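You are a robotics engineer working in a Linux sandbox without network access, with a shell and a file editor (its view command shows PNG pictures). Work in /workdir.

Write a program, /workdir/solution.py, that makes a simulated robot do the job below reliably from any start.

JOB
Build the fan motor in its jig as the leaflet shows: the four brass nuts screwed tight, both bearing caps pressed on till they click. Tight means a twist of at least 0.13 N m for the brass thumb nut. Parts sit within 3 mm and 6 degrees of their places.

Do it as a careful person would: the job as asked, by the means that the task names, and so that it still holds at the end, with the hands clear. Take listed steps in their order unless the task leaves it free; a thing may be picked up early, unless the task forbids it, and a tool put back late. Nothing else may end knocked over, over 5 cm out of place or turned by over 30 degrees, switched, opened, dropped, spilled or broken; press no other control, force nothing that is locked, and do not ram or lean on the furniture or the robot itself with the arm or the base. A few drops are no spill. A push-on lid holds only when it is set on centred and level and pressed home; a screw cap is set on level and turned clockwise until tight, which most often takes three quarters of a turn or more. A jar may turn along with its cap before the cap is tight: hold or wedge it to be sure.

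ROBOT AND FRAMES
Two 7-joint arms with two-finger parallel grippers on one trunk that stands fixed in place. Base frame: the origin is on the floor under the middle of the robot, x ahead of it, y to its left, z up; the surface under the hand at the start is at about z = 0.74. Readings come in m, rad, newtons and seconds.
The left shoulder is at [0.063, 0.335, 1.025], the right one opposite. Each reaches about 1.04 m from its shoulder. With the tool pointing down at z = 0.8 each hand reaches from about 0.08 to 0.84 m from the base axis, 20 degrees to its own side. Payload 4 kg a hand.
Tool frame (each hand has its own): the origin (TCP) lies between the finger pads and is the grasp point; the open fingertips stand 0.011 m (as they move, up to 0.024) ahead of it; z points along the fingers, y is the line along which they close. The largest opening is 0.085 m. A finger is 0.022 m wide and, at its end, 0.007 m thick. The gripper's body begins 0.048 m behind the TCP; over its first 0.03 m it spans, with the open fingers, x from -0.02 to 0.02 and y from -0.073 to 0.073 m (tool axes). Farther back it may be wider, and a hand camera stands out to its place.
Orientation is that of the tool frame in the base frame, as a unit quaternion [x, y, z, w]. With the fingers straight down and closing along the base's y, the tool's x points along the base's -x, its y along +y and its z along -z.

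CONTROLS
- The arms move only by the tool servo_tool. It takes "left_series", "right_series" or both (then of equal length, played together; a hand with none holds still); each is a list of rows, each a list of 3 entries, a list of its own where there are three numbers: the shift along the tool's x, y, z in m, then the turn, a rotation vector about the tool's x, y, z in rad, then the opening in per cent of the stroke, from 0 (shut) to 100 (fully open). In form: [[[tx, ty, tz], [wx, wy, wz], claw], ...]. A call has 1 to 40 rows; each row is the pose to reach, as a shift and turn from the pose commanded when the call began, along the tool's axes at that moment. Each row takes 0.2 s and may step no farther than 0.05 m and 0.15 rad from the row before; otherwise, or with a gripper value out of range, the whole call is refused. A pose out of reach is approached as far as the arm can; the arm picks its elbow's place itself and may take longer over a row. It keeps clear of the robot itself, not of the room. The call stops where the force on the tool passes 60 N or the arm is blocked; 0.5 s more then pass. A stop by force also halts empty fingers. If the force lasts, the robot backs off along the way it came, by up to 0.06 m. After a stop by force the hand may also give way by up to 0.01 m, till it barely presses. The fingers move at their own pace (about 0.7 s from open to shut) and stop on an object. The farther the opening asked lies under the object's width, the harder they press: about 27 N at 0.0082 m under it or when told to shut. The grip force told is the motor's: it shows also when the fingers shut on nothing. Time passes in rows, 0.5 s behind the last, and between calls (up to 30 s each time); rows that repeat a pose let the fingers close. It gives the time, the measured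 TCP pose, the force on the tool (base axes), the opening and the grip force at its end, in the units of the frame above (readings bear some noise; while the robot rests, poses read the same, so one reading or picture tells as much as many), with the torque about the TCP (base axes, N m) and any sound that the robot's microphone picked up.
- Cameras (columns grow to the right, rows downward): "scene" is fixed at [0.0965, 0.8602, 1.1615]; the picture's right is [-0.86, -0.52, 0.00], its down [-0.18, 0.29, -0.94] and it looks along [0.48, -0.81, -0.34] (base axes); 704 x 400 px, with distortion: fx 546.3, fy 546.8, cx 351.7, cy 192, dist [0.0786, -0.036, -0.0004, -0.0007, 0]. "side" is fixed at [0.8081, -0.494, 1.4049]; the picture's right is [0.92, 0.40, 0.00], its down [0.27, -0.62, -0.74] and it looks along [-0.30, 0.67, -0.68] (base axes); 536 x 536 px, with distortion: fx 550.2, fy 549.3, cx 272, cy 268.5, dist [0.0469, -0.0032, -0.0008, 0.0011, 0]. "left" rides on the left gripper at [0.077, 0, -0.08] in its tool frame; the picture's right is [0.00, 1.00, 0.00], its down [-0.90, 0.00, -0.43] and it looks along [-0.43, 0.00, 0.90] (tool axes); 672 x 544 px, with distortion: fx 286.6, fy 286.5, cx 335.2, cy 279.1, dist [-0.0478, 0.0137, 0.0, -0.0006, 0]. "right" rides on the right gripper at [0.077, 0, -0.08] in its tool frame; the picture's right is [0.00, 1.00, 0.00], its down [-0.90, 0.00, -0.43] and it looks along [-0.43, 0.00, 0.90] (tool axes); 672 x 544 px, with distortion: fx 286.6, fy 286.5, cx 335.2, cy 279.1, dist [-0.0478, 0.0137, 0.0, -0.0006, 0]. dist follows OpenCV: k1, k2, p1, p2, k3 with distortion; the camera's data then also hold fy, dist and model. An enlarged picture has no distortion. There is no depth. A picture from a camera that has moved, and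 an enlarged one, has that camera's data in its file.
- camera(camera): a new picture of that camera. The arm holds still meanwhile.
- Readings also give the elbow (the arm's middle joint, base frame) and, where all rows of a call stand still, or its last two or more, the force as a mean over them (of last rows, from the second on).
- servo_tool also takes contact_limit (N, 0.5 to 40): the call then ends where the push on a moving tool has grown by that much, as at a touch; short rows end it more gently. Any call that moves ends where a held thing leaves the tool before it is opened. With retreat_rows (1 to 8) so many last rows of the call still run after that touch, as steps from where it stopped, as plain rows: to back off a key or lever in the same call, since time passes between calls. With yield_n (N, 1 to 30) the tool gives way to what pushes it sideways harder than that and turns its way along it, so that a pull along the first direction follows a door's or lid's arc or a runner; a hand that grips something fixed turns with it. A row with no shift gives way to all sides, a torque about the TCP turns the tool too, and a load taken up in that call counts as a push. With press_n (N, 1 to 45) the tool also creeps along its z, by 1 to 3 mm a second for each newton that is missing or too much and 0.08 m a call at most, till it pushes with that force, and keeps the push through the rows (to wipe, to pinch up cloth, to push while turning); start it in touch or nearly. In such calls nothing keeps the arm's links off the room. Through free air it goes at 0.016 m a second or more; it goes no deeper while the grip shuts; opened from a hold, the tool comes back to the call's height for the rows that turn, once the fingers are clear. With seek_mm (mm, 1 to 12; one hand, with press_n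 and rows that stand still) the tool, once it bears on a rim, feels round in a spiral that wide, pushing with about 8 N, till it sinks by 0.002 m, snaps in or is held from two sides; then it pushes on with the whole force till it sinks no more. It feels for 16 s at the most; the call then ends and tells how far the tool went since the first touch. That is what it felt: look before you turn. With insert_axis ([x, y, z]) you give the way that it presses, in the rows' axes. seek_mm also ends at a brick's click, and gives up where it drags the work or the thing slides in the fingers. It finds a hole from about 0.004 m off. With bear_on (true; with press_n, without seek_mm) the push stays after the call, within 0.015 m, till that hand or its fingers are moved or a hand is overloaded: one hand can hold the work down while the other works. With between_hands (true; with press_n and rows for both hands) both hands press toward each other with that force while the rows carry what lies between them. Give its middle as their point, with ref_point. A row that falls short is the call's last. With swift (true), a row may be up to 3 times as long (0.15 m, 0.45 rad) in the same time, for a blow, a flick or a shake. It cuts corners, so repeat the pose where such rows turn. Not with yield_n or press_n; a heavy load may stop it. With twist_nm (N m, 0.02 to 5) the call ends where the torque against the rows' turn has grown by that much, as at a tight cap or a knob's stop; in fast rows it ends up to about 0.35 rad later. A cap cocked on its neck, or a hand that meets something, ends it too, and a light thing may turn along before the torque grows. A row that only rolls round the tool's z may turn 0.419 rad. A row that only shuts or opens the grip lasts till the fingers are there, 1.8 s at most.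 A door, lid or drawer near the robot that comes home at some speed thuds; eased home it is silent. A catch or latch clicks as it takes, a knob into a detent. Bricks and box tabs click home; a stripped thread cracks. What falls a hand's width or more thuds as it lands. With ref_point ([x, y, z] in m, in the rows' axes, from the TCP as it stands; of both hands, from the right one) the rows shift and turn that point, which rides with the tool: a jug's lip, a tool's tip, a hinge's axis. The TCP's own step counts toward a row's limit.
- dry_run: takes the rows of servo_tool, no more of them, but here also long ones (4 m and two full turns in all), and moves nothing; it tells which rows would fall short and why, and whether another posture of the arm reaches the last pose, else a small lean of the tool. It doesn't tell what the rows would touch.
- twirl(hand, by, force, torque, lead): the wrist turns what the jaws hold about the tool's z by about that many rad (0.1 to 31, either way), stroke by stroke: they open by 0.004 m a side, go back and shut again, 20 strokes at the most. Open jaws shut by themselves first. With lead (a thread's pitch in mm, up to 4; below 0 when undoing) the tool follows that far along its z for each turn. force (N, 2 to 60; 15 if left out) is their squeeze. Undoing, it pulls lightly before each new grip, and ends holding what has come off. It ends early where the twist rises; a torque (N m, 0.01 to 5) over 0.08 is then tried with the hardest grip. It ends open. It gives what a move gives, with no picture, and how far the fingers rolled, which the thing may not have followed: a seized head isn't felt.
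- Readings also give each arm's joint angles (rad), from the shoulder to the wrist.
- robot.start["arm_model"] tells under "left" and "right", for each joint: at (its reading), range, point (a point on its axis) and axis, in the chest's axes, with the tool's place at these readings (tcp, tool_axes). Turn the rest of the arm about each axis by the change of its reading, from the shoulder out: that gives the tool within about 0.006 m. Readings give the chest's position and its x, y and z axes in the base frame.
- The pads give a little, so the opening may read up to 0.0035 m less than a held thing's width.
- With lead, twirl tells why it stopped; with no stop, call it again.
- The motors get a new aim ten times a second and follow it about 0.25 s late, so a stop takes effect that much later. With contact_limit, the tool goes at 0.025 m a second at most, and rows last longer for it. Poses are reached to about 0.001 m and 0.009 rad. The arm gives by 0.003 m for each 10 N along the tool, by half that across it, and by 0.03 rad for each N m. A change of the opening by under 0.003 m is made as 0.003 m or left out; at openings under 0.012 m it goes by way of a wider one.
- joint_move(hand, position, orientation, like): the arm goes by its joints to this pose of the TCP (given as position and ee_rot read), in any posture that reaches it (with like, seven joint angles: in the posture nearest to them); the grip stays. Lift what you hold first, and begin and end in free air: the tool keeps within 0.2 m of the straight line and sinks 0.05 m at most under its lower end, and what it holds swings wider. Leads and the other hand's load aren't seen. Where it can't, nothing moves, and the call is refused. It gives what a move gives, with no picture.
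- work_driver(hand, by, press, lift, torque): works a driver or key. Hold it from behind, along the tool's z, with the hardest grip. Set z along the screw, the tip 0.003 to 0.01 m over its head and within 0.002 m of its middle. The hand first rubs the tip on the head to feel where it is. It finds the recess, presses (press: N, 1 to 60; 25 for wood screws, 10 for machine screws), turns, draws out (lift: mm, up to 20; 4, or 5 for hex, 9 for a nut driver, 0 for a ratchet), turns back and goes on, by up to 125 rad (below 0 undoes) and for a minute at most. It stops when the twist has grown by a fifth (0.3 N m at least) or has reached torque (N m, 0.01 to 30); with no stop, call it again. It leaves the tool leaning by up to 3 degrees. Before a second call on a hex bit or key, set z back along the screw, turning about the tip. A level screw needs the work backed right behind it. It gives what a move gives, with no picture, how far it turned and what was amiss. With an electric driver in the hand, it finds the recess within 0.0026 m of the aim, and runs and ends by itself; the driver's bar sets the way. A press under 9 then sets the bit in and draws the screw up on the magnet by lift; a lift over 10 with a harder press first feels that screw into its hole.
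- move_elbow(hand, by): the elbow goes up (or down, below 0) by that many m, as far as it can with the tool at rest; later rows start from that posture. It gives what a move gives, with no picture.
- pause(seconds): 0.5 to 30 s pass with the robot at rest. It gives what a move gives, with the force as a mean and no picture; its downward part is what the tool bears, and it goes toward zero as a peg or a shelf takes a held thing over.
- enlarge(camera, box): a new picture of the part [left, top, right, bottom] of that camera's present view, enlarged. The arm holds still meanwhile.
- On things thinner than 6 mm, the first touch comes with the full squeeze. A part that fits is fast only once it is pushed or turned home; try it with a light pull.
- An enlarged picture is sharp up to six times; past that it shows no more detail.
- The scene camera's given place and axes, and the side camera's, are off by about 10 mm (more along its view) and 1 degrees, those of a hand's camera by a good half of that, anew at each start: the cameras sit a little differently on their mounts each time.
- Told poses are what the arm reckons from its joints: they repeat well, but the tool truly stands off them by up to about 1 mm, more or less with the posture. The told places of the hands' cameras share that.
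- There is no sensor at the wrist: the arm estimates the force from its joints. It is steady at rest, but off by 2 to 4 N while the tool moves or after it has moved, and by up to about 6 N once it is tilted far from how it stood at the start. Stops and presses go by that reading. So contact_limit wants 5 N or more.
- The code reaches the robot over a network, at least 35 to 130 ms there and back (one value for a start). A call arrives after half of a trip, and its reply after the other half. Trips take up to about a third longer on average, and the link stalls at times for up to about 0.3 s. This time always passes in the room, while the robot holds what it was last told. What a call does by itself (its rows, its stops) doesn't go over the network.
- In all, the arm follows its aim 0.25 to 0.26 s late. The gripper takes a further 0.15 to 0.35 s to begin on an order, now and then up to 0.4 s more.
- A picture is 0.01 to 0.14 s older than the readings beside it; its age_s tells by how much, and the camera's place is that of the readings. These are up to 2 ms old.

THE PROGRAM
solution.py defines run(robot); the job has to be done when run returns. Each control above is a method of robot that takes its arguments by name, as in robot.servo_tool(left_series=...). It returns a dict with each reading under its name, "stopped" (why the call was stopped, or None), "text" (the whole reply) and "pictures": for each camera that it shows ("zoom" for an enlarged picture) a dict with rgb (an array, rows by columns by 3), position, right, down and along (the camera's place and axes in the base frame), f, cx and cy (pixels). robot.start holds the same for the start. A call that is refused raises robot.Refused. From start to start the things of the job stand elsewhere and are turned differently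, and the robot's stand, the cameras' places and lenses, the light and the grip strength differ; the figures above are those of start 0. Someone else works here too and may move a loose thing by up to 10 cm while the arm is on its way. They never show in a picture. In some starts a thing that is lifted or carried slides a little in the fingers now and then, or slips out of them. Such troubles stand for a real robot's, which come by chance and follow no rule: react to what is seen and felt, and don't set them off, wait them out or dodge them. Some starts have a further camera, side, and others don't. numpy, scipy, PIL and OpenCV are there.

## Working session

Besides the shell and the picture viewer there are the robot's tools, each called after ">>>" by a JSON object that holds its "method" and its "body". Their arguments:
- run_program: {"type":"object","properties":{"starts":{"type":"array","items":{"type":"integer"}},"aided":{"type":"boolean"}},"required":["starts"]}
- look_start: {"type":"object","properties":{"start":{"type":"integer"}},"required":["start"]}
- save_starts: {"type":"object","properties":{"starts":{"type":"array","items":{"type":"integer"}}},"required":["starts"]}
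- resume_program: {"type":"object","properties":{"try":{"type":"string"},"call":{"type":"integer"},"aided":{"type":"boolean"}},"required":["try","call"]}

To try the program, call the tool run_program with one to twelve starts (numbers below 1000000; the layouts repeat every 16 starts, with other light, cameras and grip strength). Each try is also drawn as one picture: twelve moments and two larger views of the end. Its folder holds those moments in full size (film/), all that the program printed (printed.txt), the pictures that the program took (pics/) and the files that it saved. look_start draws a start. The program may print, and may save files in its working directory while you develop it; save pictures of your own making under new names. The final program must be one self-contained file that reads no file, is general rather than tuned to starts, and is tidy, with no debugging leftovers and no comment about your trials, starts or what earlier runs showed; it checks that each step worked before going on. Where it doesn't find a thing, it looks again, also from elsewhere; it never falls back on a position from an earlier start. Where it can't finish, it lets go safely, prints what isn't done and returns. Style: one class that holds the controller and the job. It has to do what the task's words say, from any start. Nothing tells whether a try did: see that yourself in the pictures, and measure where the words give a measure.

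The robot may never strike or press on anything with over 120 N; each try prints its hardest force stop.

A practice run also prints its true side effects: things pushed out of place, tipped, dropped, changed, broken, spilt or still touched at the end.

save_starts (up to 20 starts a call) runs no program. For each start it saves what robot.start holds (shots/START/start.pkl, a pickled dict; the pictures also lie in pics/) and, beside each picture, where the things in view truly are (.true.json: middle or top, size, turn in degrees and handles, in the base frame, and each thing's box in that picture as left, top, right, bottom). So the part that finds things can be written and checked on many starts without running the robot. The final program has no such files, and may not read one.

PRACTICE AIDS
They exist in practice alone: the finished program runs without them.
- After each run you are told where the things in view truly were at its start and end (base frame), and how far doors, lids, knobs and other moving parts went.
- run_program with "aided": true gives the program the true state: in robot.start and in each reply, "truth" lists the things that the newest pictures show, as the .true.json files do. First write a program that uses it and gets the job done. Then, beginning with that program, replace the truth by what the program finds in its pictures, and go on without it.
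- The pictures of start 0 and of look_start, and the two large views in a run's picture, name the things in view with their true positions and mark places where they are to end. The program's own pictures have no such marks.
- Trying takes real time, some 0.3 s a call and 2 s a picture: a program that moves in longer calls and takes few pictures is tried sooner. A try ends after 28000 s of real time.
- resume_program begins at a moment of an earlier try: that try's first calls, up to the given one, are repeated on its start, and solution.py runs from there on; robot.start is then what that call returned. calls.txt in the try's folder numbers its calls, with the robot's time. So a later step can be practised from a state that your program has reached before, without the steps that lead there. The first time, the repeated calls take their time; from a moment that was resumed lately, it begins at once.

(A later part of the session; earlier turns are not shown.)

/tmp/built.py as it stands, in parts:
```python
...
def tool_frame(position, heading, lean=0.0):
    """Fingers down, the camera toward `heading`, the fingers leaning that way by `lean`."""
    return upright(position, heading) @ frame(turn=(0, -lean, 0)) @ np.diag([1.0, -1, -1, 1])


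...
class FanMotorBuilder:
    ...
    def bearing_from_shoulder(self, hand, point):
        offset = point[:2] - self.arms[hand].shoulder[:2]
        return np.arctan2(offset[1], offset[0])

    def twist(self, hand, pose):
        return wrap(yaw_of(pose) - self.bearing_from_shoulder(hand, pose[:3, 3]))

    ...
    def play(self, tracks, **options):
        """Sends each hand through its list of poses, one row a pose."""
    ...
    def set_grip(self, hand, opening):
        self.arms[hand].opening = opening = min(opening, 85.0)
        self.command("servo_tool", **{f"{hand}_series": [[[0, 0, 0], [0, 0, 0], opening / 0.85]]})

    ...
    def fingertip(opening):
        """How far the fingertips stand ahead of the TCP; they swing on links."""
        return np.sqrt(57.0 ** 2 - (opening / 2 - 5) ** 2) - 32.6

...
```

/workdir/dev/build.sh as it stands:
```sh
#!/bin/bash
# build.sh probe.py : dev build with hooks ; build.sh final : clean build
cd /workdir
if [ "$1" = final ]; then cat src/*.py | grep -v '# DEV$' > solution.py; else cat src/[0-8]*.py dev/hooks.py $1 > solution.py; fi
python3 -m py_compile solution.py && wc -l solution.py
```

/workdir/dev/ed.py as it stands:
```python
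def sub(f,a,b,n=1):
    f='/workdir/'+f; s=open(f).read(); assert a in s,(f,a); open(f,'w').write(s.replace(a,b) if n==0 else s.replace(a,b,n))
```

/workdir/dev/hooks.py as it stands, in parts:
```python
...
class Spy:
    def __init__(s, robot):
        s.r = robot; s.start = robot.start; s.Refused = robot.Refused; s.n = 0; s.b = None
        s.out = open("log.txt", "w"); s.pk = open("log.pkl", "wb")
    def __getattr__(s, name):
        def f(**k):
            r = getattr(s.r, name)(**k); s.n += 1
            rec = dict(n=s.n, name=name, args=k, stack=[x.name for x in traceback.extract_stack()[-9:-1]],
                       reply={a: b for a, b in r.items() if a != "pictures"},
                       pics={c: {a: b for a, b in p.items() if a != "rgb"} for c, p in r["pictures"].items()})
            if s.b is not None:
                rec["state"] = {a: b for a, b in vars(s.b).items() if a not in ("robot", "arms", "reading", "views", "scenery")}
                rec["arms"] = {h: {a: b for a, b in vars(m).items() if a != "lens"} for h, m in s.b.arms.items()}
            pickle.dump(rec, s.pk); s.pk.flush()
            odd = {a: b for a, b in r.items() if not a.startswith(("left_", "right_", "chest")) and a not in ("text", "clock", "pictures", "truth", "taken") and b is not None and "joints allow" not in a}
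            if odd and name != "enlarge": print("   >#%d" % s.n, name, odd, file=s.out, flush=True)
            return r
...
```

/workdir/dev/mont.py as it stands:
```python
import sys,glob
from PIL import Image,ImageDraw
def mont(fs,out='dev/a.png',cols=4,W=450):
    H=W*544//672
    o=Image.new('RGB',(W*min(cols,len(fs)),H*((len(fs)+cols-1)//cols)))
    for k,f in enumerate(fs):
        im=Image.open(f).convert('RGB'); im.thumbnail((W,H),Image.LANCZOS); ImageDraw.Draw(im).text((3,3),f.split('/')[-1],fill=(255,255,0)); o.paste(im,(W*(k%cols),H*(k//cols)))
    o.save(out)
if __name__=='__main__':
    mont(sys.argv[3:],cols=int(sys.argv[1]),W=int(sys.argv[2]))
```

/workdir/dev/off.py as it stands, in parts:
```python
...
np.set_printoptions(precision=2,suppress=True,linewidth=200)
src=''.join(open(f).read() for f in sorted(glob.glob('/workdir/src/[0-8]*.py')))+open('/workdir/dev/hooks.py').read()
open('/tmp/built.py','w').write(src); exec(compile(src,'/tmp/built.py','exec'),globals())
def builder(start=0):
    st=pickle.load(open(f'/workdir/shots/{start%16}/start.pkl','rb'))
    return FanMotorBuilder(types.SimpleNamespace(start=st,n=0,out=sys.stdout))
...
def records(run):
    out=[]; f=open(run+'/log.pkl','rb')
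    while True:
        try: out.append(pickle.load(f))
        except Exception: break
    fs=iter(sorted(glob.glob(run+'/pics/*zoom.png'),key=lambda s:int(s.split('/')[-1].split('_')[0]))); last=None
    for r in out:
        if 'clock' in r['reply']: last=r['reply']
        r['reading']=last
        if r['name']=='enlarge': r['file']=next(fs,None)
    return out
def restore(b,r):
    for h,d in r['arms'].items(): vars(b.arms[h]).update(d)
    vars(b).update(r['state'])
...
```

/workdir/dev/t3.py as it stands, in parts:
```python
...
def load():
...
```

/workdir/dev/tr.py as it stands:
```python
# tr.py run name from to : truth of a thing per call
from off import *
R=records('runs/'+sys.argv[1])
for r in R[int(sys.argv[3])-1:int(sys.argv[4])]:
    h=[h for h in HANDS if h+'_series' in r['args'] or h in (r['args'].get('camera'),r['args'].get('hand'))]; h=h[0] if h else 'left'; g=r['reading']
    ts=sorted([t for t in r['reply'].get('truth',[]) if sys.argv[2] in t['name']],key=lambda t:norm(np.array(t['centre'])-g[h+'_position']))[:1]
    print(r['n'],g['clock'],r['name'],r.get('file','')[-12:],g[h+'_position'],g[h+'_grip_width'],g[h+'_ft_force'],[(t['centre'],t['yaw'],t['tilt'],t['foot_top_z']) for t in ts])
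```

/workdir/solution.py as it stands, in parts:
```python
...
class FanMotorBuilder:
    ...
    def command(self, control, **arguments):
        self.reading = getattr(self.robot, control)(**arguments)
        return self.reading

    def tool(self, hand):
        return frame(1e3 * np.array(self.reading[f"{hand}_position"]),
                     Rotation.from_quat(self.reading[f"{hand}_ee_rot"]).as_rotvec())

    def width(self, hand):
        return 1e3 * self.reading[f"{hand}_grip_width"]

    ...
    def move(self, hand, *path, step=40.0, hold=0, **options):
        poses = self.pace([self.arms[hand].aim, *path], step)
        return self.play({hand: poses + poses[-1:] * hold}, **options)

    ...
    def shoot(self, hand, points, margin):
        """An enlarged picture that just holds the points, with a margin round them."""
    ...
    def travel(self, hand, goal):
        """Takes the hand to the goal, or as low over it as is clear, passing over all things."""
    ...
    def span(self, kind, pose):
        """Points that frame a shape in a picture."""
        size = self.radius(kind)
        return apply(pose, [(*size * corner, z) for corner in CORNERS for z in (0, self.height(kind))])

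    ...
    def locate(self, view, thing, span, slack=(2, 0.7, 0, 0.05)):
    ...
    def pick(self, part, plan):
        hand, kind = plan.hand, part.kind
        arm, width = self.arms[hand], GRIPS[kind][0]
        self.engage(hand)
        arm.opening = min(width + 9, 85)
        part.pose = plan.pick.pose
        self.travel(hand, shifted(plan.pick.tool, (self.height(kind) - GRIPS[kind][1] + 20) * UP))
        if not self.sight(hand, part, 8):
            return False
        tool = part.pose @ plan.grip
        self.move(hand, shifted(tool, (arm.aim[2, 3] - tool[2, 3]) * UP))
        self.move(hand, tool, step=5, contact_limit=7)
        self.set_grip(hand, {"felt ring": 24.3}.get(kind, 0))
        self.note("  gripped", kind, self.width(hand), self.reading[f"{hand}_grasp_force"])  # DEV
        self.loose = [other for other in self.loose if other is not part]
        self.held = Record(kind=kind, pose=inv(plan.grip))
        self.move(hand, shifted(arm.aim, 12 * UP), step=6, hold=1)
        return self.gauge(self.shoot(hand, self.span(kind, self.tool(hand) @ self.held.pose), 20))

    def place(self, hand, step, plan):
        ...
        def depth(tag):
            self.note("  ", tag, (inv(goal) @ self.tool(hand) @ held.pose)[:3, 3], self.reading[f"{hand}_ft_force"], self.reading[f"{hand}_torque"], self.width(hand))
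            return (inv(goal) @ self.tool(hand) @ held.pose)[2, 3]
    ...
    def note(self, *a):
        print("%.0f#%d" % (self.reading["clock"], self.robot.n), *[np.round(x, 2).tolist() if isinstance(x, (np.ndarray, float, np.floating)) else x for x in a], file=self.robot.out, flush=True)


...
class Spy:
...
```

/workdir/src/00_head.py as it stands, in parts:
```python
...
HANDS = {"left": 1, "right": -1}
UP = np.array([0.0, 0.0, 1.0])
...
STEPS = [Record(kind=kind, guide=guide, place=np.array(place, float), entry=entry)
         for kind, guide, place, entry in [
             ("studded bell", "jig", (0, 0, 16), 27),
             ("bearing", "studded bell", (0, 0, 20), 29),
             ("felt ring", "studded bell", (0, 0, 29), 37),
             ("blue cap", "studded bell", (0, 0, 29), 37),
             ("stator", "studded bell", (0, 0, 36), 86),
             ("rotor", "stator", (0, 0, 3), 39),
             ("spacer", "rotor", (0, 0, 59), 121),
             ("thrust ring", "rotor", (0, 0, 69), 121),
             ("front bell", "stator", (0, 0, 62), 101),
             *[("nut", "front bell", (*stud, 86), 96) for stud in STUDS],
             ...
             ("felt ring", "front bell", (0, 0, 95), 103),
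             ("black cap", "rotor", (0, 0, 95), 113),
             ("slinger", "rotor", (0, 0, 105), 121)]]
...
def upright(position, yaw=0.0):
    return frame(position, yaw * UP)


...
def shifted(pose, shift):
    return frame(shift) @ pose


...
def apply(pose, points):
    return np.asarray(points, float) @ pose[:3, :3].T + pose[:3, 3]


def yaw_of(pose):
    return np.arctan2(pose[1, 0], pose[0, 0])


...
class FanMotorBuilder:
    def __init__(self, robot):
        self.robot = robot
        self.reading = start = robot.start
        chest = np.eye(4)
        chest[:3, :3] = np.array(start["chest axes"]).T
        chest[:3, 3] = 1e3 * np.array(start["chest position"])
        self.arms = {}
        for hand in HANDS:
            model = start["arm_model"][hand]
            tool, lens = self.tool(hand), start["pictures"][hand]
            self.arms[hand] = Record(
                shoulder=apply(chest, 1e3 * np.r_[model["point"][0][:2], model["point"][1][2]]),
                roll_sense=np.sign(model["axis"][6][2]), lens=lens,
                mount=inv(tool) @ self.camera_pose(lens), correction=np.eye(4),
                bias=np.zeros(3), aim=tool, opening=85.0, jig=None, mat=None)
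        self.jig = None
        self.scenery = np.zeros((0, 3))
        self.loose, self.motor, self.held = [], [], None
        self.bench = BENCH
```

View /workdir/dev/a.png

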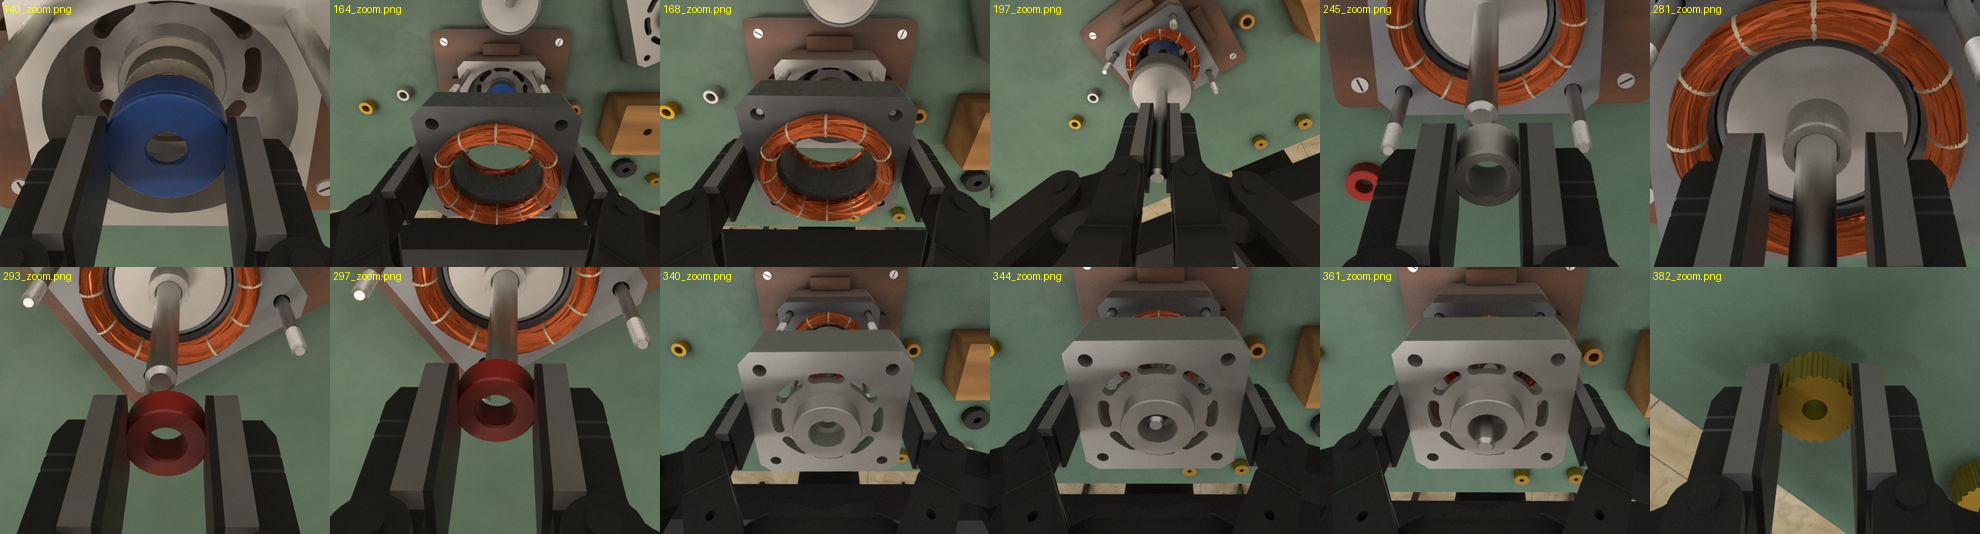

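```bash
cd /workdir
cat > dev/res.py <<'E'
# res.py RUN N probe.py : build solution.py that resumes after call N with the builder's state
from off import *
import base64,zlib,os
run='runs/'+sys.argv[1]; R=records(run); n=int(sys.argv[2]); r=R[min(n,len(R)-1)]
lens={h:{k:v for k,v in json.load(open(f'{run}/pics/000_{h}.json')).items()} for h in HANDS}
blob=base64.b64encode(zlib.compress(pickle.dumps((r['state'],r['arms'],lens,R[n-1]['reading'])))).decode()
open('/tmp/probe.py','w').write(f'''
import base64,zlib
def resumed(robot):
    state,arms,lens,reading=pickle.loads(zlib.decompress(base64.b64decode("{blob}")))
    robot=Spy(robot); b=robot.b=FanMotorBuilder.__new__(FanMotorBuilder); vars(b).update(state); b.robot=robot; b.reading=reading
    b.arms={{h:Record(**arms[h],lens=dict(lens[h],rgb=np.zeros((544,672,3)))) for h in HANDS}}
    for h in HANDS: b.arms[h].aim=b.tool(h)
    return b
'''+open(sys.argv[3]).read())
os.system('dev/build.sh /tmp/probe.py')
E
cd dev; python3 - <<'E'
from ed import sub
sub('src/00_head.py','(0, 0, 3), 39)','(0, 0, 8), 39)')
sub('src/00_head.py','(0, 0, 59), 121','(0, 0, 64), 126')
sub('src/00_head.py','(0, 0, 69), 121','(0, 0, 74), 126')
sub('src/00_head.py','(0, 0, 62), 101','(0, 0, 62), 106')
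sub('src/00_head.py','), 121)','), 126)',0)
sub('src/00_head.py','95), 113)','95), 118)')
E
cd ..; cat > dev/p3.py <<'E'
def run(robot):
    b=resumed(robot); hand='right'; arm=b.arms[hand]; held=b.held; st=STEPS[9]
    g=b.motor[-1]; goal=upright(np.r_[apply(g.pose,st.place*[1,1,0])[:2],b.jig[2,3]+86],0.8)
    def depth(tag):
        b.note("  ", tag, (inv(goal) @ b.tool(hand) @ held.pose)[:3, 3], yaw_of(b.tool(hand)), b.reading[f"{hand}_ft_force"], b.reading[f"{hand}_torque"], b.width(hand), b.reading[f"{hand}_grasp_force"])
    def look(): return b.shoot(hand,b.span('nut',shifted(goal,8*UP)),25)
    b.travel(hand,shifted(goal,25*UP)@inv(held.pose)); b.move(hand,shifted(goal,25*UP)@inv(held.pose),step=5,hold=1)
    v=look(); b.locate(v,g,3); goal[:2,3]=apply(g.pose,st.place*[1,1,0])[:2]
    b.move(hand,shifted(goal,13*UP)@inv(held.pose),step=5)
    b.move(hand,shifted(goal,-2*UP)@inv(held.pose),step=1.5,contact_limit=6); depth('touch'); look()
    for k in range(8):
        b.command("twirl",hand=hand,by=6.28,lead=0.8,torque=0.17); b.note(b.reading['text'].split('chest axes')[1][50:]); depth('twirl'); look()
        if b.reading['stopped']: break
E
python3 dev/res.py 010_start8 318 dev/p3.py
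```

```text
1042 solution.py
```

>>> {"method": "resume_program", "body": {"try": "010_start8", "call": 318, "aided": true}}

```text
start 8: the program crashed; ended at 456 s after 0 calls; force stops 0; side effects: mo nut2 is still touched; picture: runs/011_start8/film.png
truly, at the start (base frame, m): studded end bell middle [0.624, 0.043, 0.78], turned -116.0 degrees; front end bell middle [0.605, -0.181, 0.756], turned 105.0 degrees; sleeve bearing middle [0.378, 0.152, 0.748], turned 99.0 degrees; felt oil ring middle [0.5, 0.233, 0.744], turned 27.0 degrees; sleeve bearing middle [0.424, -0.071, 0.748], turned -98.0 degrees; felt oil ring middle [0.402, -0.148, 0.744], turned -69.0 degrees; wound stator middle [0.509, 0.153, 0.758], turned 11.0 degrees; motor rotor middle [0.61, -0.381, 0.799], turned -40.0 degrees; nylon spacer middle [0.403, 0.28, 0.745], turned 166.0 degrees; thrust ring middle [0.55, 0.251, 0.744], turned 100.0 degrees; oil slinger middle [0.447, 0.029, 0.744], turned -66.0 degrees; blue bearing cap middle [0.309, 0.073, 0.745], turned 128.0 degrees; black bearing cap middle [0.345, -0.116, 0.745], turned 52.0 degrees; brass thumb nut middle [0.632, -0.268, 0.745], turned -121.0 degrees; brass thumb nut middle [0.42, -0.303, 0.745], turned -91.0 degrees; brass thumb nut middle [0.393, -0.018, 0.745], turned 84.0 degrees
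truly, at the end (base frame, m): studded end bell middle [0.529, -0.07, 0.796], turned -90.0 degrees; front end bell middle [0.53, -0.069, 0.818], turned 180.0 degrees; sleeve bearing middle [0.529, -0.07, 0.768], turned 61.0 degrees; felt oil ring middle [0.529, -0.07, 0.773], turned -28.0 degrees; sleeve bearing middle [0.424, -0.071, 0.748], turned -98.0 degrees; felt oil ring middle [0.402, -0.148, 0.744], turned -69.0 degrees; wound stator middle [0.529, -0.069, 0.794], turned 0.0 degrees; motor rotor middle [0.529, -0.07, 0.807], turned -8.0 degrees; nylon spacer middle [0.529, -0.07, 0.809], turned 109.0 degrees; thrust ring middle [0.529, -0.07, 0.817], turned 22.0 degrees; oil slinger middle [0.447, 0.029, 0.744], turned -66.0 degrees; blue bearing cap middle [0.529, -0.07, 0.774], turned 47.0 degrees; black bearing cap middle [0.345, -0.116, 0.745], turned 52.0 degrees; brass thumb nut middle [0.632, -0.268, 0.745], turned -121.0 degrees; brass thumb nut middle [0.42, -0.303, 0.745], turned -91.0 degrees; brass thumb nut middle [0.393, -0.018, 0.757], turned 84.0 degrees
Traceback (most recent call last):
  File "solution.py", line 1036, in run
    b.travel(hand,shifted(goal,25*UP)@inv(held.pose)); b.move(hand,shifted(goal,25*UP)@inv(held.pose),step=5,hold=1)
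    ~~~~~~~~^^^^^^^^^^^^^^^^^^^^^^^^^^^^^^^^^^^^^^^^^
  File "solution.py", line 862, in travel
    arm, points, margin = self.arms[hand], self.obstacles(), 15
                                           ~~~~~~~~~~~~~~^^
  File "solution.py", line 796, in obstacles
    clouds = [self.scenery]
              ^^^^^^^^^^^^
AttributeError: 'FanMotorBuilder' object has no attribute 'scenery'
```

```bash
cd /workdir/dev; python3 - <<'E'
from ed import sub
sub('dev/res.py','vars(b).update(state);','b.scenery=np.zeros((0,3)); vars(b).update(state);')
sub('dev/hooks.py','''if a not in ("robot", "arms", "reading", "views", "scenery")}
''','''if a not in ("robot", "arms", "reading", "views") and not (a in ("scenery", "mat") and s.big.get(a) is b)}
                s.big = dict(vars(s.b))
''')
sub('dev/hooks.py','s.b = None','s.b = None; s.big = {}')
sub('dev/off.py','''        r['reading']=last
''','''        r['reading']=last
        for k in ('scenery','mat'):
            if k in r.get('state',{}): big[k]=r['state'][k]
        if 'state' in r: r['state'].update(big)
''')
sub('dev/off.py','; last=None','; last=None; big={}')
E
cd ..; python3 dev/res.py 010_start8 318 dev/p3.py
```

```text
1043 solution.py
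```

>>> {"method": "resume_program", "body": {"try": "010_start8", "call": 318, "aided": true}}

```text
start 8: the program ran to its end; ended at 663 s after 20 calls; force stops 0; side effects: none; picture: runs/012_start8/film.png
truly, at the start (base frame, m): studded end bell middle [0.624, 0.043, 0.78], turned -116.0 degrees; front end bell middle [0.605, -0.181, 0.756], turned 105.0 degrees; sleeve bearing middle [0.378, 0.152, 0.748], turned 99.0 degrees; felt oil ring middle [0.5, 0.233, 0.744], turned 27.0 degrees; sleeve bearing middle [0.424, -0.071, 0.748], turned -98.0 degrees; felt oil ring middle [0.402, -0.148, 0.744], turned -69.0 degrees; wound stator middle [0.509, 0.153, 0.758], turned 11.0 degrees; motor rotor middle [0.61, -0.381, 0.799], turned -40.0 degrees; nylon spacer middle [0.403, 0.28, 0.745], turned 166.0 degrees; thrust ring middle [0.55, 0.251, 0.744], turned 100.0 degrees; oil slinger middle [0.447, 0.029, 0.744], turned -66.0 degrees; blue bearing cap middle [0.309, 0.073, 0.745], turned 128.0 degrees; black bearing cap middle [0.345, -0.116, 0.745], turned 52.0 degrees; brass thumb nut middle [0.632, -0.268, 0.745], turned -121.0 degrees; brass thumb nut middle [0.42, -0.303, 0.745], turned -91.0 degrees; brass thumb nut middle [0.393, -0.018, 0.745], turned 84.0 degrees
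truly, at the end (base frame, m): studded end bell middle [0.53, -0.07, 0.796], turned -90.0 degrees; front end bell middle [0.531, -0.069, 0.818], turned -180.0 degrees; sleeve bearing middle [0.424, -0.071, 0.748], turned -98.0 degrees; felt oil ring middle [0.402, -0.148, 0.744], turned -69.0 degrees; wound stator middle [0.53, -0.069, 0.794], turned 0.0 degrees; motor rotor middle [0.53, -0.069, 0.807], turned -7.0 degrees; oil slinger middle [0.447, 0.029, 0.744], turned -66.0 degrees; black bearing cap middle [0.345, -0.116, 0.745], turned 52.0 degrees; brass thumb nut middle [0.632, -0.268, 0.745], turned -121.0 degrees; brass thumb nut middle [0.42, -0.303, 0.745], turned -91.0 degrees; brass thumb nut middle [0.559, -0.04, 0.831], turned 74.0 degrees; brass thumb nut middle [0.333, -0.246, 0.745], turned 177.0 degrees; rotor block middle [0.49, -0.23, 0.758], turned -90.0 degrees; leaflet middle [0.803, -0.049, 0.873], turned -91.0 degrees; gear box housing middle [0.53, 0.51, 0.767], turned -90.0 degrees; large spur gear middle [0.4, 0.56, 0.774], turned -90.0 degrees
```

```bash
cd /workdir; grep -v "^   >" runs/012_start8/log.txt | cut -c1-300 | grep -v '0\]\]$'; python3 dev/tr.py 012_start8 nut 5 20 | grep -v enlarge; python3 dev/mont.py 4 480 runs/012_start8/pics/*zoom.png
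```

```text
459#3   locate front bell [0.29, -0.21, 0.23] -5.35 0.79
463#5    touch [-0.31, -0.02, 5.27] 0.8 [-0.6, -0.3, 0.4] [0.29, -0.19, 0.08] 17.5 30.9
fingers rolled: 6.283
strokes: 3
485#7    twirl [-0.17, 0.1, 4.57] -2.34 [0.4, 0.4, 1.1] [0.04, 0.08, 0.13] 26.4 0.2
fingers rolled: 6.283
strokes: 3
516#9    twirl [0.17, -0.1, 3.67] -2.33 [-0.1, 1.2, 0.1] [-0.11, -0.06, 0.07] 26.4 0.1
fingers rolled: 6.283
strokes: 3
548#11    twirl [0.08, -0.42, 3.57] -2.33 [-0.1, 0.0, 0.3] [0.04, -0.08, 0.08] 26.4 0.0
fingers rolled: 6.283
strokes: 3
579#13    twirl [0.26, -0.8, 3.27] -2.32 [0.8, 0.2, 0.9] [0.15, 0.14, 0.04] 26.4 0.1
fingers rolled: 6.283
strokes: 3
610#15    twirl [0.8, -0.81, 2.67] -2.32 [-0.5, -0.2, 0.1] [0.01, -0.14, 0.03] 26.4 0.0
fingers rolled: 6.283
strokes: 3
642#17    twirl [1.08, -0.6, 3.07] -2.32 [0.1, -0.7, 0.3] [0.14, 0.0, 0.08] 26.4 0.0
fingers rolled: 0.035
strokes: 2
stopped: the twist at the wrist rose to the torque asked for
663#19    twirl [0.98, -0.61, 3.17] 0.5 [-0.3, 1.1, 0.7] [-0.1, -0.03, 0.08] 26.4 0.1
5 463.1 servo_tool  [0.5584, -0.0414, 0.8589] 0.0175 [-0.6, -0.3, 0.4] [([0.559, -0.041, 0.836], 85.0, 0, [0.831, 0.841])]
7 485.2 twirl  [0.5585, -0.0413, 0.8582] 0.0264 [0.4, 0.4, 1.1] [([0.559, -0.041, 0.835], 87.0, 0, [0.83, 0.84])]
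9 516.4 twirl  [0.559, -0.0412, 0.8573] 0.0264 [-0.1, 1.2, 0.1] [([0.559, -0.041, 0.834], 88.0, 0, [0.829, 0.839])]
11 547.8 twirl  [0.559, -0.0415, 0.8572] 0.0264 [-0.1, 0.0, 0.3] [([0.559, -0.041, 0.833], 90.0, 0, [0.828, 0.838])]
13 579.3 twirl  [0.5592, -0.0416, 0.8569] 0.0264 [0.8, 0.2, 0.9] [([0.56, -0.041, 0.833], 91.0, 0, [0.828, 0.838])]
15 610.2 twirl  [0.5596, -0.0411, 0.8563] 0.0264 [-0.5, -0.2, 0.1] [([0.56, -0.041, 0.832], 91.0, 0, [0.827, 0.837])]
17 641.6 twirl  [0.5595, -0.0407, 0.8567] 0.0264 [0.1, -0.7, 0.3] [([0.56, -0.041, 0.831], 93.0, 0, [0.826, 0.836])]
19 662.8 twirl  [0.5594, -0.0409, 0.8568] 0.0264 [-0.3, 1.1, 0.7] [([0.559, -0.04, 0.831], 74.0, 0, [0.826, 0.836])]
```

View /workdir/dev/a.png

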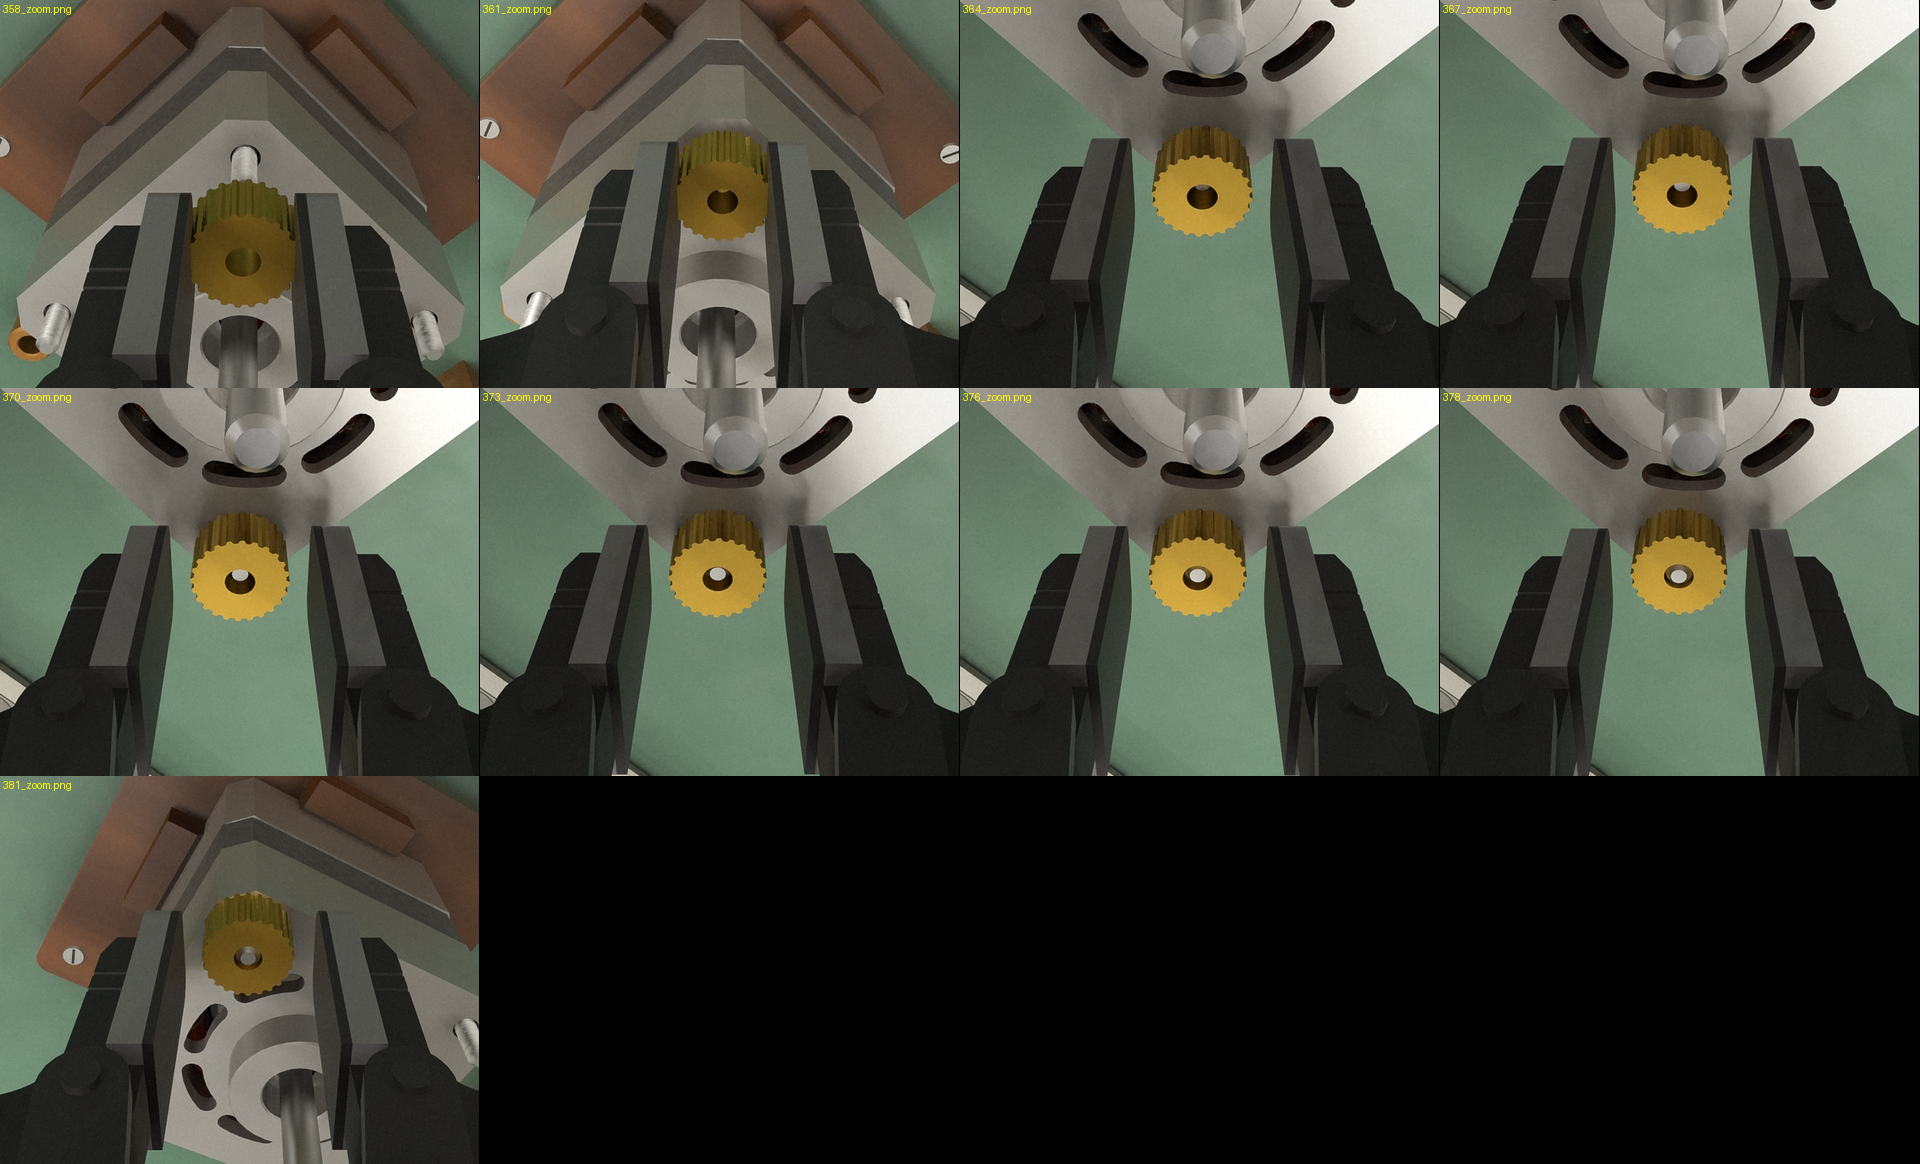

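```bash
cd /workdir; python3 - <<'E'
s=open('dev/p3.py').read()
s=s[:s.index('    for k in range(8)')]+'''    out=b.bearing_from_shoulder(hand,goal[:3,3]); c=(b.tool(hand)@held.pose)[:3,3]; z=goal[2,3]+5.5+b.fingertip(18)
    def at(h,dz=0): return tool_frame((c[0],c[1],z+dz),h)
    def roll(h0,h1,lead,**o):
        n=int(abs(h1-h0)/0.41)+1
        return b.play({hand:[at(h,lead*(h-h0)/6.28) for h in np.linspace(h0,h1,n+1)]},**o)
    def head(): return out+b.twist(hand,b.tool(hand))
    for k in range(12):
        b.set_grip(hand,25); roll(head(),out+2.2,0); depth('back'); b.set_grip(hand,13); depth('shut')
        r=roll(out+2.2,out-2.2,0.8,twist_nm=0.12); depth('stroke')
        if r['stopped'] and k>6: break
    look()
    b.set_grip(hand,25); roll(head(),out+1.2,0); roll(out+1.2,out+1,0); depth('free'); b.set_grip(hand,0); depth('shut')
    for k in range(30):
        b.command('servo_tool',right_series=[[[0,0,0],[0,0,.03 if k<20 else .1],0]]*3); depth('step')
    b.set_grip(hand,25); depth('open')
'''
open('dev/p3.py','w').write(s)
E
python3 dev/res.py 010_start8 318 dev/p3.py
```

```text
1055 solution.py
```

>>> {"method": "resume_program", "body": {"try": "010_start8", "call": 318, "aided": true}}

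```text
start 8: the program ran to its end; ended at 621 s after 86 calls; force stops 0; side effects: none; picture: runs/013_start8/film.png
truly, at the start (base frame, m): studded end bell middle [0.624, 0.043, 0.78], turned -116.0 degrees; front end bell middle [0.605, -0.181, 0.756], turned 105.0 degrees; sleeve bearing middle [0.378, 0.152, 0.748], turned 99.0 degrees; felt oil ring middle [0.5, 0.233, 0.744], turned 27.0 degrees; sleeve bearing middle [0.424, -0.071, 0.748], turned -98.0 degrees; felt oil ring middle [0.402, -0.148, 0.744], turned -69.0 degrees; wound stator middle [0.509, 0.153, 0.758], turned 11.0 degrees; motor rotor middle [0.61, -0.381, 0.799], turned -40.0 degrees; nylon spacer middle [0.403, 0.28, 0.745], turned 166.0 degrees; thrust ring middle [0.55, 0.251, 0.744], turned 100.0 degrees; oil slinger middle [0.447, 0.029, 0.744], turned -66.0 degrees; blue bearing cap middle [0.309, 0.073, 0.745], turned 128.0 degrees; black bearing cap middle [0.345, -0.116, 0.745], turned 52.0 degrees; brass thumb nut middle [0.632, -0.268, 0.745], turned -121.0 degrees; brass thumb nut middle [0.42, -0.303, 0.745], turned -91.0 degrees; brass thumb nut middle [0.393, -0.018, 0.745], turned 84.0 degrees
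truly, at the end (base frame, m): studded end bell middle [0.53, -0.07, 0.796], turned -92.0 degrees; front end bell middle [0.53, -0.07, 0.818], turned 178.0 degrees; sleeve bearing middle [0.424, -0.071, 0.748], turned -98.0 degrees; felt oil ring middle [0.402, -0.148, 0.744], turned -69.0 degrees; wound stator middle [0.529, -0.07, 0.794], turned -2.0 degrees; motor rotor middle [0.529, -0.07, 0.807], turned -10.0 degrees; oil slinger middle [0.447, 0.029, 0.744], turned -66.0 degrees; black bearing cap middle [0.345, -0.116, 0.745], turned 52.0 degrees; brass thumb nut middle [0.632, -0.268, 0.745], turned -121.0 degrees; brass thumb nut middle [0.42, -0.303, 0.745], turned -91.0 degrees; brass thumb nut middle [0.56, -0.042, 0.831], turned 60.0 degrees; brass thumb nut middle [0.333, -0.246, 0.745], turned 177.0 degrees; rotor block middle [0.49, -0.23, 0.758], turned -90.0 degrees; leaflet middle [0.803, -0.049, 0.873], turned -91.0 degrees; gear box housing middle [0.53, 0.51, 0.767], turned -90.0 degrees; large spur gear middle [0.4, 0.56, 0.774], turned -90.0 degrees
```

```bash
cd /workdir; cat > dev/t11.py <<'E'
from off import *
R=records('runs/'+sys.argv[1]); h='right'; b=builder(8)
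for r in R[4:]:
    if r['name']=='enlarge': continue
    b.reading=g=r['reading']; t=min([t for t in r['reply'].get('truth',[]) if 'nut' in t['name']],key=lambda t:norm(np.array(t['centre'])-g[h+'_position']))
    print(r['n'],g['clock'],r['stack'][-2][:4],'%.2f'%yaw_of(b.tool(h)),b.tool(h)[:2,3],round(b.width(h),1),g[h+'_grasp_force'],g[h+'_ft_force'][2],'T',g[h+'_torque'][2],t['yaw'],t['foot_top_z'][0],g.get('heard',''),(g['stopped'] or '')[:60])
E
python3 dev/t11.py 013_start8
```

```text
5 463.1 play 0.80 [558.6 -41.2] 17.5 31.2 0.4 T 0.11 86.0 0.831  stopped in row 9 (right hand): the force on the tool changed
7 464.8 set_ 0.80 [559.  -41.5] 25.2 0.0 -0.5 T 0.09 86.0 0.831  
8 467.2 play 2.73 [559.1 -41.9] 25.2 0.1 -0.1 T 0.17 86.0 0.831  
9 468.5 set_ 2.73 [558.9 -41.8] 17.5 18.0 1.2 T 0.13 86.0 0.831  
10 470.5 play 1.36 [558.4 -41.4] 17.3 17.9 0.0 T 0.11 6.0 0.831  stopped in row 6 (right hand): the torque grew by the amount
11 471.7 set_ 1.37 [558.5 -41.3] 24.8 0.0 -0.1 T 0.08 6.0 0.831  
12 473.4 play 2.73 [559.1 -41.2] 24.8 0.0 1.4 T 0.05 6.0 0.831  
13 475.0 set_ 2.73 [558.4 -41.1] 17.5 18.2 1.6 T 0.09 6.0 0.831  
14 479.4 play -1.68 [558.4 -41. ] 17.5 17.4 -0.1 T 0.03 115.0 0.83  
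15 480.5 set_ -1.67 [558.4 -41. ] 24.8 0.1 0.3 T 0.0 115.0 0.83  
16 484.8 play 2.73 [558.9 -41.4] 24.8 0.1 0.7 T 0.01 115.0 0.83  
17 486.0 set_ 2.72 [558.  -41.1] 17.3 17.8 0.8 T 0.14 115.0 0.83  
18 490.2 play -1.67 [558.3 -40.9] 17.3 18.1 1.1 T 0.06 -138.0 0.829  
19 491.7 set_ -1.68 [558.3 -40.9] 24.8 0.1 1.2 T 0.08 -138.0 0.829  
20 496.0 play 2.72 [557.9 -41.6] 24.8 0.0 1.0 T 0.07 -138.0 0.829  
21 497.1 set_ 2.72 [557.8 -41.2] 17.5 18.2 1.0 T 0.06 -138.0 0.829  
22 502.7 play -1.68 [558.2 -41.1] 17.3 17.5 0.8 T 0.08 -23.0 0.829  
23 503.8 set_ -1.68 [558.3 -40.9] 24.8 0.0 0.9 T 0.06 -23.0 0.829  
24 508.1 play 2.73 [558.8 -40.9] 24.8 0.2 0.1 T 0.05 -23.0 0.829  
25 510.6 set_ 2.72 [558.6 -41.3] 17.5 17.9 0.3 T 0.04 -23.0 0.829  
26 514.8 play -1.68 [558.7 -40.9] 17.5 17.8 0.7 T -0.02 85.0 0.828  
27 516.7 set_ -1.68 [558.6 -40.9] 24.8 0.0 0.0 T 0.01 85.0 0.828  
28 521.0 play 2.72 [558.9 -42. ] 24.8 0.0 1.7 T 0.0 85.0 0.828  
29 522.1 set_ 2.72 [558.  -41.1] 17.5 17.4 1.3 T 0.09 85.0 0.828  
30 526.4 play -1.68 [558.2 -40.7] 17.3 18.1 0.8 T -0.02 -168.0 0.828  
31 527.6 set_ -1.68 [558.2 -40.7] 24.8 0.1 1.0 T 0.01 -168.0 0.828  
32 531.8 play 2.73 [558.5 -41.1] 24.8 0.1 0.5 T 0.0 -168.0 0.828  
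33 533.0 set_ 2.72 [558.5 -41.1] 17.5 17.9 0.0 T 0.05 -168.0 0.828  
34 537.2 play -1.68 [558.4 -40.9] 17.3 17.3 0.5 T 0.07 -52.0 0.827  
35 538.4 set_ -1.68 [558.4 -40.9] 24.8 0.0 0.4 T 0.07 -52.0 0.827  
36 542.8 play 2.73 [558.4 -41.3] 24.8 0.1 1.3 T 0.07 -52.0 0.827  
37 543.9 set_ 2.72 [558.3 -41.2] 17.5 17.8 1.3 T 0.09 -52.0 0.827  
38 548.2 play -1.68 [558.3 -40.9] 17.5 17.6 0.7 T 0.02 59.0 0.827  
39 549.4 set_ -1.68 [558.3 -40.9] 24.8 0.0 0.7 T 0.04 59.0 0.827  
40 553.8 play 2.73 [558.2 -41.5] 24.8 0.1 0.7 T 0.05 59.0 0.827  
41 555.1 set_ 2.72 [558.2 -41.2] 17.5 18.0 0.6 T 0.04 59.0 0.827  
42 559.4 play -1.68 [558.7 -40.7] 17.5 17.5 0.0 T 0.01 165.0 0.826  
43 560.5 set_ -1.68 [558.7 -40.6] 24.4 0.0 0.1 T 0.02 165.0 0.826  
44 564.9 play 2.73 [558.4 -41.6] 24.8 0.0 1.0 T 0.16 165.0 0.826  
45 566.1 set_ 2.73 [558.5 -41.6] 17.5 17.5 3.1 T 0.15 165.0 0.826  
46 571.9 play -1.67 [558.8 -41.1] 17.5 17.8 4.6 T 0.05 75.0 0.826  
47 573.1 set_ -1.67 [558.1 -41. ] 24.4 0.2 1.5 T 0.14 75.0 0.826  
48 577.3 play 2.73 [558.4 -40.9] 24.4 0.0 0.6 T 0.03 75.0 0.826  
49 578.5 set_ 2.73 [558.2 -41.3] 17.5 17.5 0.0 T -0.01 75.0 0.826  
50 580.3 play 1.78 [558.  -40.7] 17.5 18.0 0.1 T 0.04 75.0 0.826  stopped in row 4 (right hand): the torque grew by the amount
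52 581.5 set_ 1.79 [559.  -41.6] 24.8 0.1 -0.2 T 0.11 75.0 0.826  
53 582.5 play 1.73 [559.  -41.7] 24.8 0.0 -0.1 T 0.04 75.0 0.826  
54 583.5 play 1.53 [559.2 -41.8] 24.8 0.1 0.8 T 0.02 75.0 0.826  
55 584.6 set_ 1.53 [558.7 -41.7] 17.3 30.6 1.9 T -0.03 74.0 0.826  
56 585.7 run 1.50 [559.  -41.9] 17.3 31.0 1.0 T 0.16 73.0 0.826  
57 586.9 run 1.47 [559.  -41.8] 17.3 30.7 0.6 T 0.13 72.0 0.826  
58 588.0 run 1.44 [559.  -41.8] 17.3 30.6 -0.5 T 0.23 71.0 0.826  
59 589.2 run 1.42 [559.1 -41.8] 17.3 30.3 -0.8 T 0.19 69.0 0.826  
60 590.3 run 1.38 [559.3 -42.1] 17.3 30.9 -0.3 T 0.18 68.0 0.826  
61 591.5 run 1.36 [559.3 -42.1] 17.5 31.1 0.2 T 0.18 67.0 0.826  
62 592.6 run 1.33 [559.3 -42. ] 17.5 30.7 -0.4 T 0.14 66.0 0.826  
63 593.8 run 1.29 [559.8 -42.6] 17.5 31.2 -0.7 T 0.14 64.0 0.826  
64 594.9 run 1.26 [559.8 -42.3] 17.5 30.8 -0.2 T 0.08 64.0 0.826  
65 596.1 run 1.23 [559.8 -42.1] 17.5 31.3 0.0 T 0.15 64.0 0.826  
66 597.2 run 1.20 [559.8 -41.9] 17.5 30.9 0.2 T 0.12 64.0 0.826  
67 598.4 run 1.17 [560.  -41.7] 17.5 30.7 -0.5 T 0.14 63.0 0.826  
68 599.5 run 1.14 [559.8 -41.9] 17.5 31.3 -0.4 T 0.24 63.0 0.826  
69 600.7 run 1.11 [560.  -41.7] 17.5 30.4 -0.9 T 0.18 63.0 0.826  
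70 601.8 run 1.08 [559.9 -41.9] 17.5 30.4 -0.6 T 0.2 63.0 0.826  
71 603.0 run 1.05 [560.  -41.7] 17.5 31.1 -1.2 T 0.1 63.0 0.826  
72 604.1 run 1.02 [560.  -41.8] 17.5 30.3 0.0 T 0.12 63.0 0.826  
73 605.2 run 0.99 [560.1 -41.5] 17.5 30.8 1.0 T 0.19 63.0 0.826  
74 606.4 run 0.96 [560.1 -41.8] 17.5 30.6 1.8 T 0.13 63.0 0.826  
75 607.5 run 0.93 [559.9 -42. ] 17.5 30.7 1.6 T 0.15 63.0 0.826  
76 608.7 run 0.83 [560.  -41.9] 17.3 31.3 -0.3 T 0.09 63.0 0.826  
77 609.8 run 0.73 [560.1 -41.9] 17.5 31.1 0.6 T 0.3 62.0 0.826  
78 611.0 run 0.63 [559.9 -42.2] 17.5 30.4 0.4 T 0.13 62.0 0.826  
79 612.1 run 0.53 [559.4 -42.4] 17.5 30.8 1.1 T 0.12 62.0 0.826  
80 613.3 run 0.43 [559.  -42.5] 17.5 30.4 1.7 T 0.09 62.0 0.826  
81 614.4 run 0.33 [559.6 -42.3] 17.3 30.5 -0.3 T 0.17 62.0 0.826  
82 615.6 run 0.23 [560.  -42.3] 17.3 30.8 -0.5 T 0.14 62.0 0.826  
83 616.7 run 0.13 [560.  -42.3] 17.5 30.8 0.3 T 0.27 60.0 0.826  
84 617.9 run 0.03 [559.8 -42.4] 17.5 30.6 -0.3 T 0.15 60.0 0.826  
85 619.0 run -0.07 [559.5 -42.4] 17.5 30.6 0.8 T 0.1 60.0 0.826  
86 620.7 set_ -0.07 [559.3 -41.7] 24.4 0.1 0.7 T 0.07 60.0 0.826  
```

```bash
cd /workdir; python3 - <<'E'
s=open('dev/p3.py').read()
s=s[:s.index('    for k in range(12)')]+'''    for k in range(8):
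        b.set_grip(hand,25); roll(head(),out+2.3,0); b.set_grip(hand,13)
        r=roll(out+2.3,out-2.3,0.8)
    b.set_grip(hand,25)
    for T in (.05,.05,.08,.1,.13,.15,.17,.2,.23,.26,.3,.4):
        roll(head(),out+1,0); b.move(hand,arm.aim)
        b.command("twirl",hand=hand,by=1.0,lead=0.8,torque=T); b.note(T,b.reading['text'].split('chest axes')[1][55:].replace('\\n',' ')); arm.aim=b.tool(hand)
    for k in range(6): b.command('pause',seconds=2)
'''
open('dev/p3.py','w').write(s)
s=open('dev/t11.py').read().replace("R[4:]","R[int(sys.argv[2]):]").replace("t['yaw'],","t['yaw'],[x['yaw'] for x in r['reply']['truth'] if 'studd' in x['name']],")
open('dev/t11.py','w').write(s)
E
python3 dev/res.py 010_start8 318 dev/p3.py
```

```text
1054 solution.py
```

>>> {"method": "resume_program", "body": {"try": "010_start8", "call": 318, "aided": true}}

```text
start 8: the program ran to its end; ended at 726 s after 81 calls; force stops 0; side effects: none; picture: runs/014_start8/film.png
truly, at the start (base frame, m): studded end bell middle [0.624, 0.043, 0.78], turned -116.0 degrees; front end bell middle [0.605, -0.181, 0.756], turned 105.0 degrees; sleeve bearing middle [0.378, 0.152, 0.748], turned 99.0 degrees; felt oil ring middle [0.5, 0.233, 0.744], turned 27.0 degrees; sleeve bearing middle [0.424, -0.071, 0.748], turned -98.0 degrees; felt oil ring middle [0.402, -0.148, 0.744], turned -69.0 degrees; wound stator middle [0.509, 0.153, 0.758], turned 11.0 degrees; motor rotor middle [0.61, -0.381, 0.799], turned -40.0 degrees; nylon spacer middle [0.403, 0.28, 0.745], turned 166.0 degrees; thrust ring middle [0.55, 0.251, 0.744], turned 100.0 degrees; oil slinger middle [0.447, 0.029, 0.744], turned -66.0 degrees; blue bearing cap middle [0.309, 0.073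, 0.745], turned 128.0 degrees; black bearing cap middle [0.345, -0.116, 0.745], turned 52.0 degrees; brass thumb nut middle [0.632, -0.268, 0.745], turned -121.0 degrees; brass thumb nut middle [0.42, -0.303, 0.745], turned -91.0 degrees; brass thumb nut middle [0.393, -0.018, 0.745], turned 84.0 degrees
truly, at the end (base frame, m): studded end bell middle [0.53, -0.07, 0.796], turned -92.0 degrees; front end bell middle [0.53, -0.07, 0.818], turned 178.0 degrees; sleeve bearing middle [0.424, -0.071, 0.748], turned -98.0 degrees; felt oil ring middle [0.402, -0.148, 0.744], turned -69.0 degrees; wound stator middle [0.529, -0.07, 0.794], turned -2.0 degrees; motor rotor middle [0.529, -0.07, 0.807], turned -10.0 degrees; oil slinger middle [0.447, 0.029, 0.744], turned -66.0 degrees; black bearing cap middle [0.345, -0.116, 0.745], turned 52.0 degrees; brass thumb nut middle [0.632, -0.268, 0.745], turned -121.0 degrees; brass thumb nut middle [0.42, -0.303, 0.745], turned -91.0 degrees; brass thumb nut middle [0.56, -0.042, 0.831], turned 57.0 degrees; brass thumb nut middle [0.333, -0.246, 0.745], turned 177.0 degrees; rotor block middle [0.49, -0.23, 0.758], turned -90.0 degrees; leaflet middle [0.803, -0.049, 0.873], turned -91.0 degrees; gear box housing middle [0.53, 0.51, 0.767], turned -90.0 degrees; large spur gear middle [0.4, 0.56, 0.774], turned -90.0 degrees
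```

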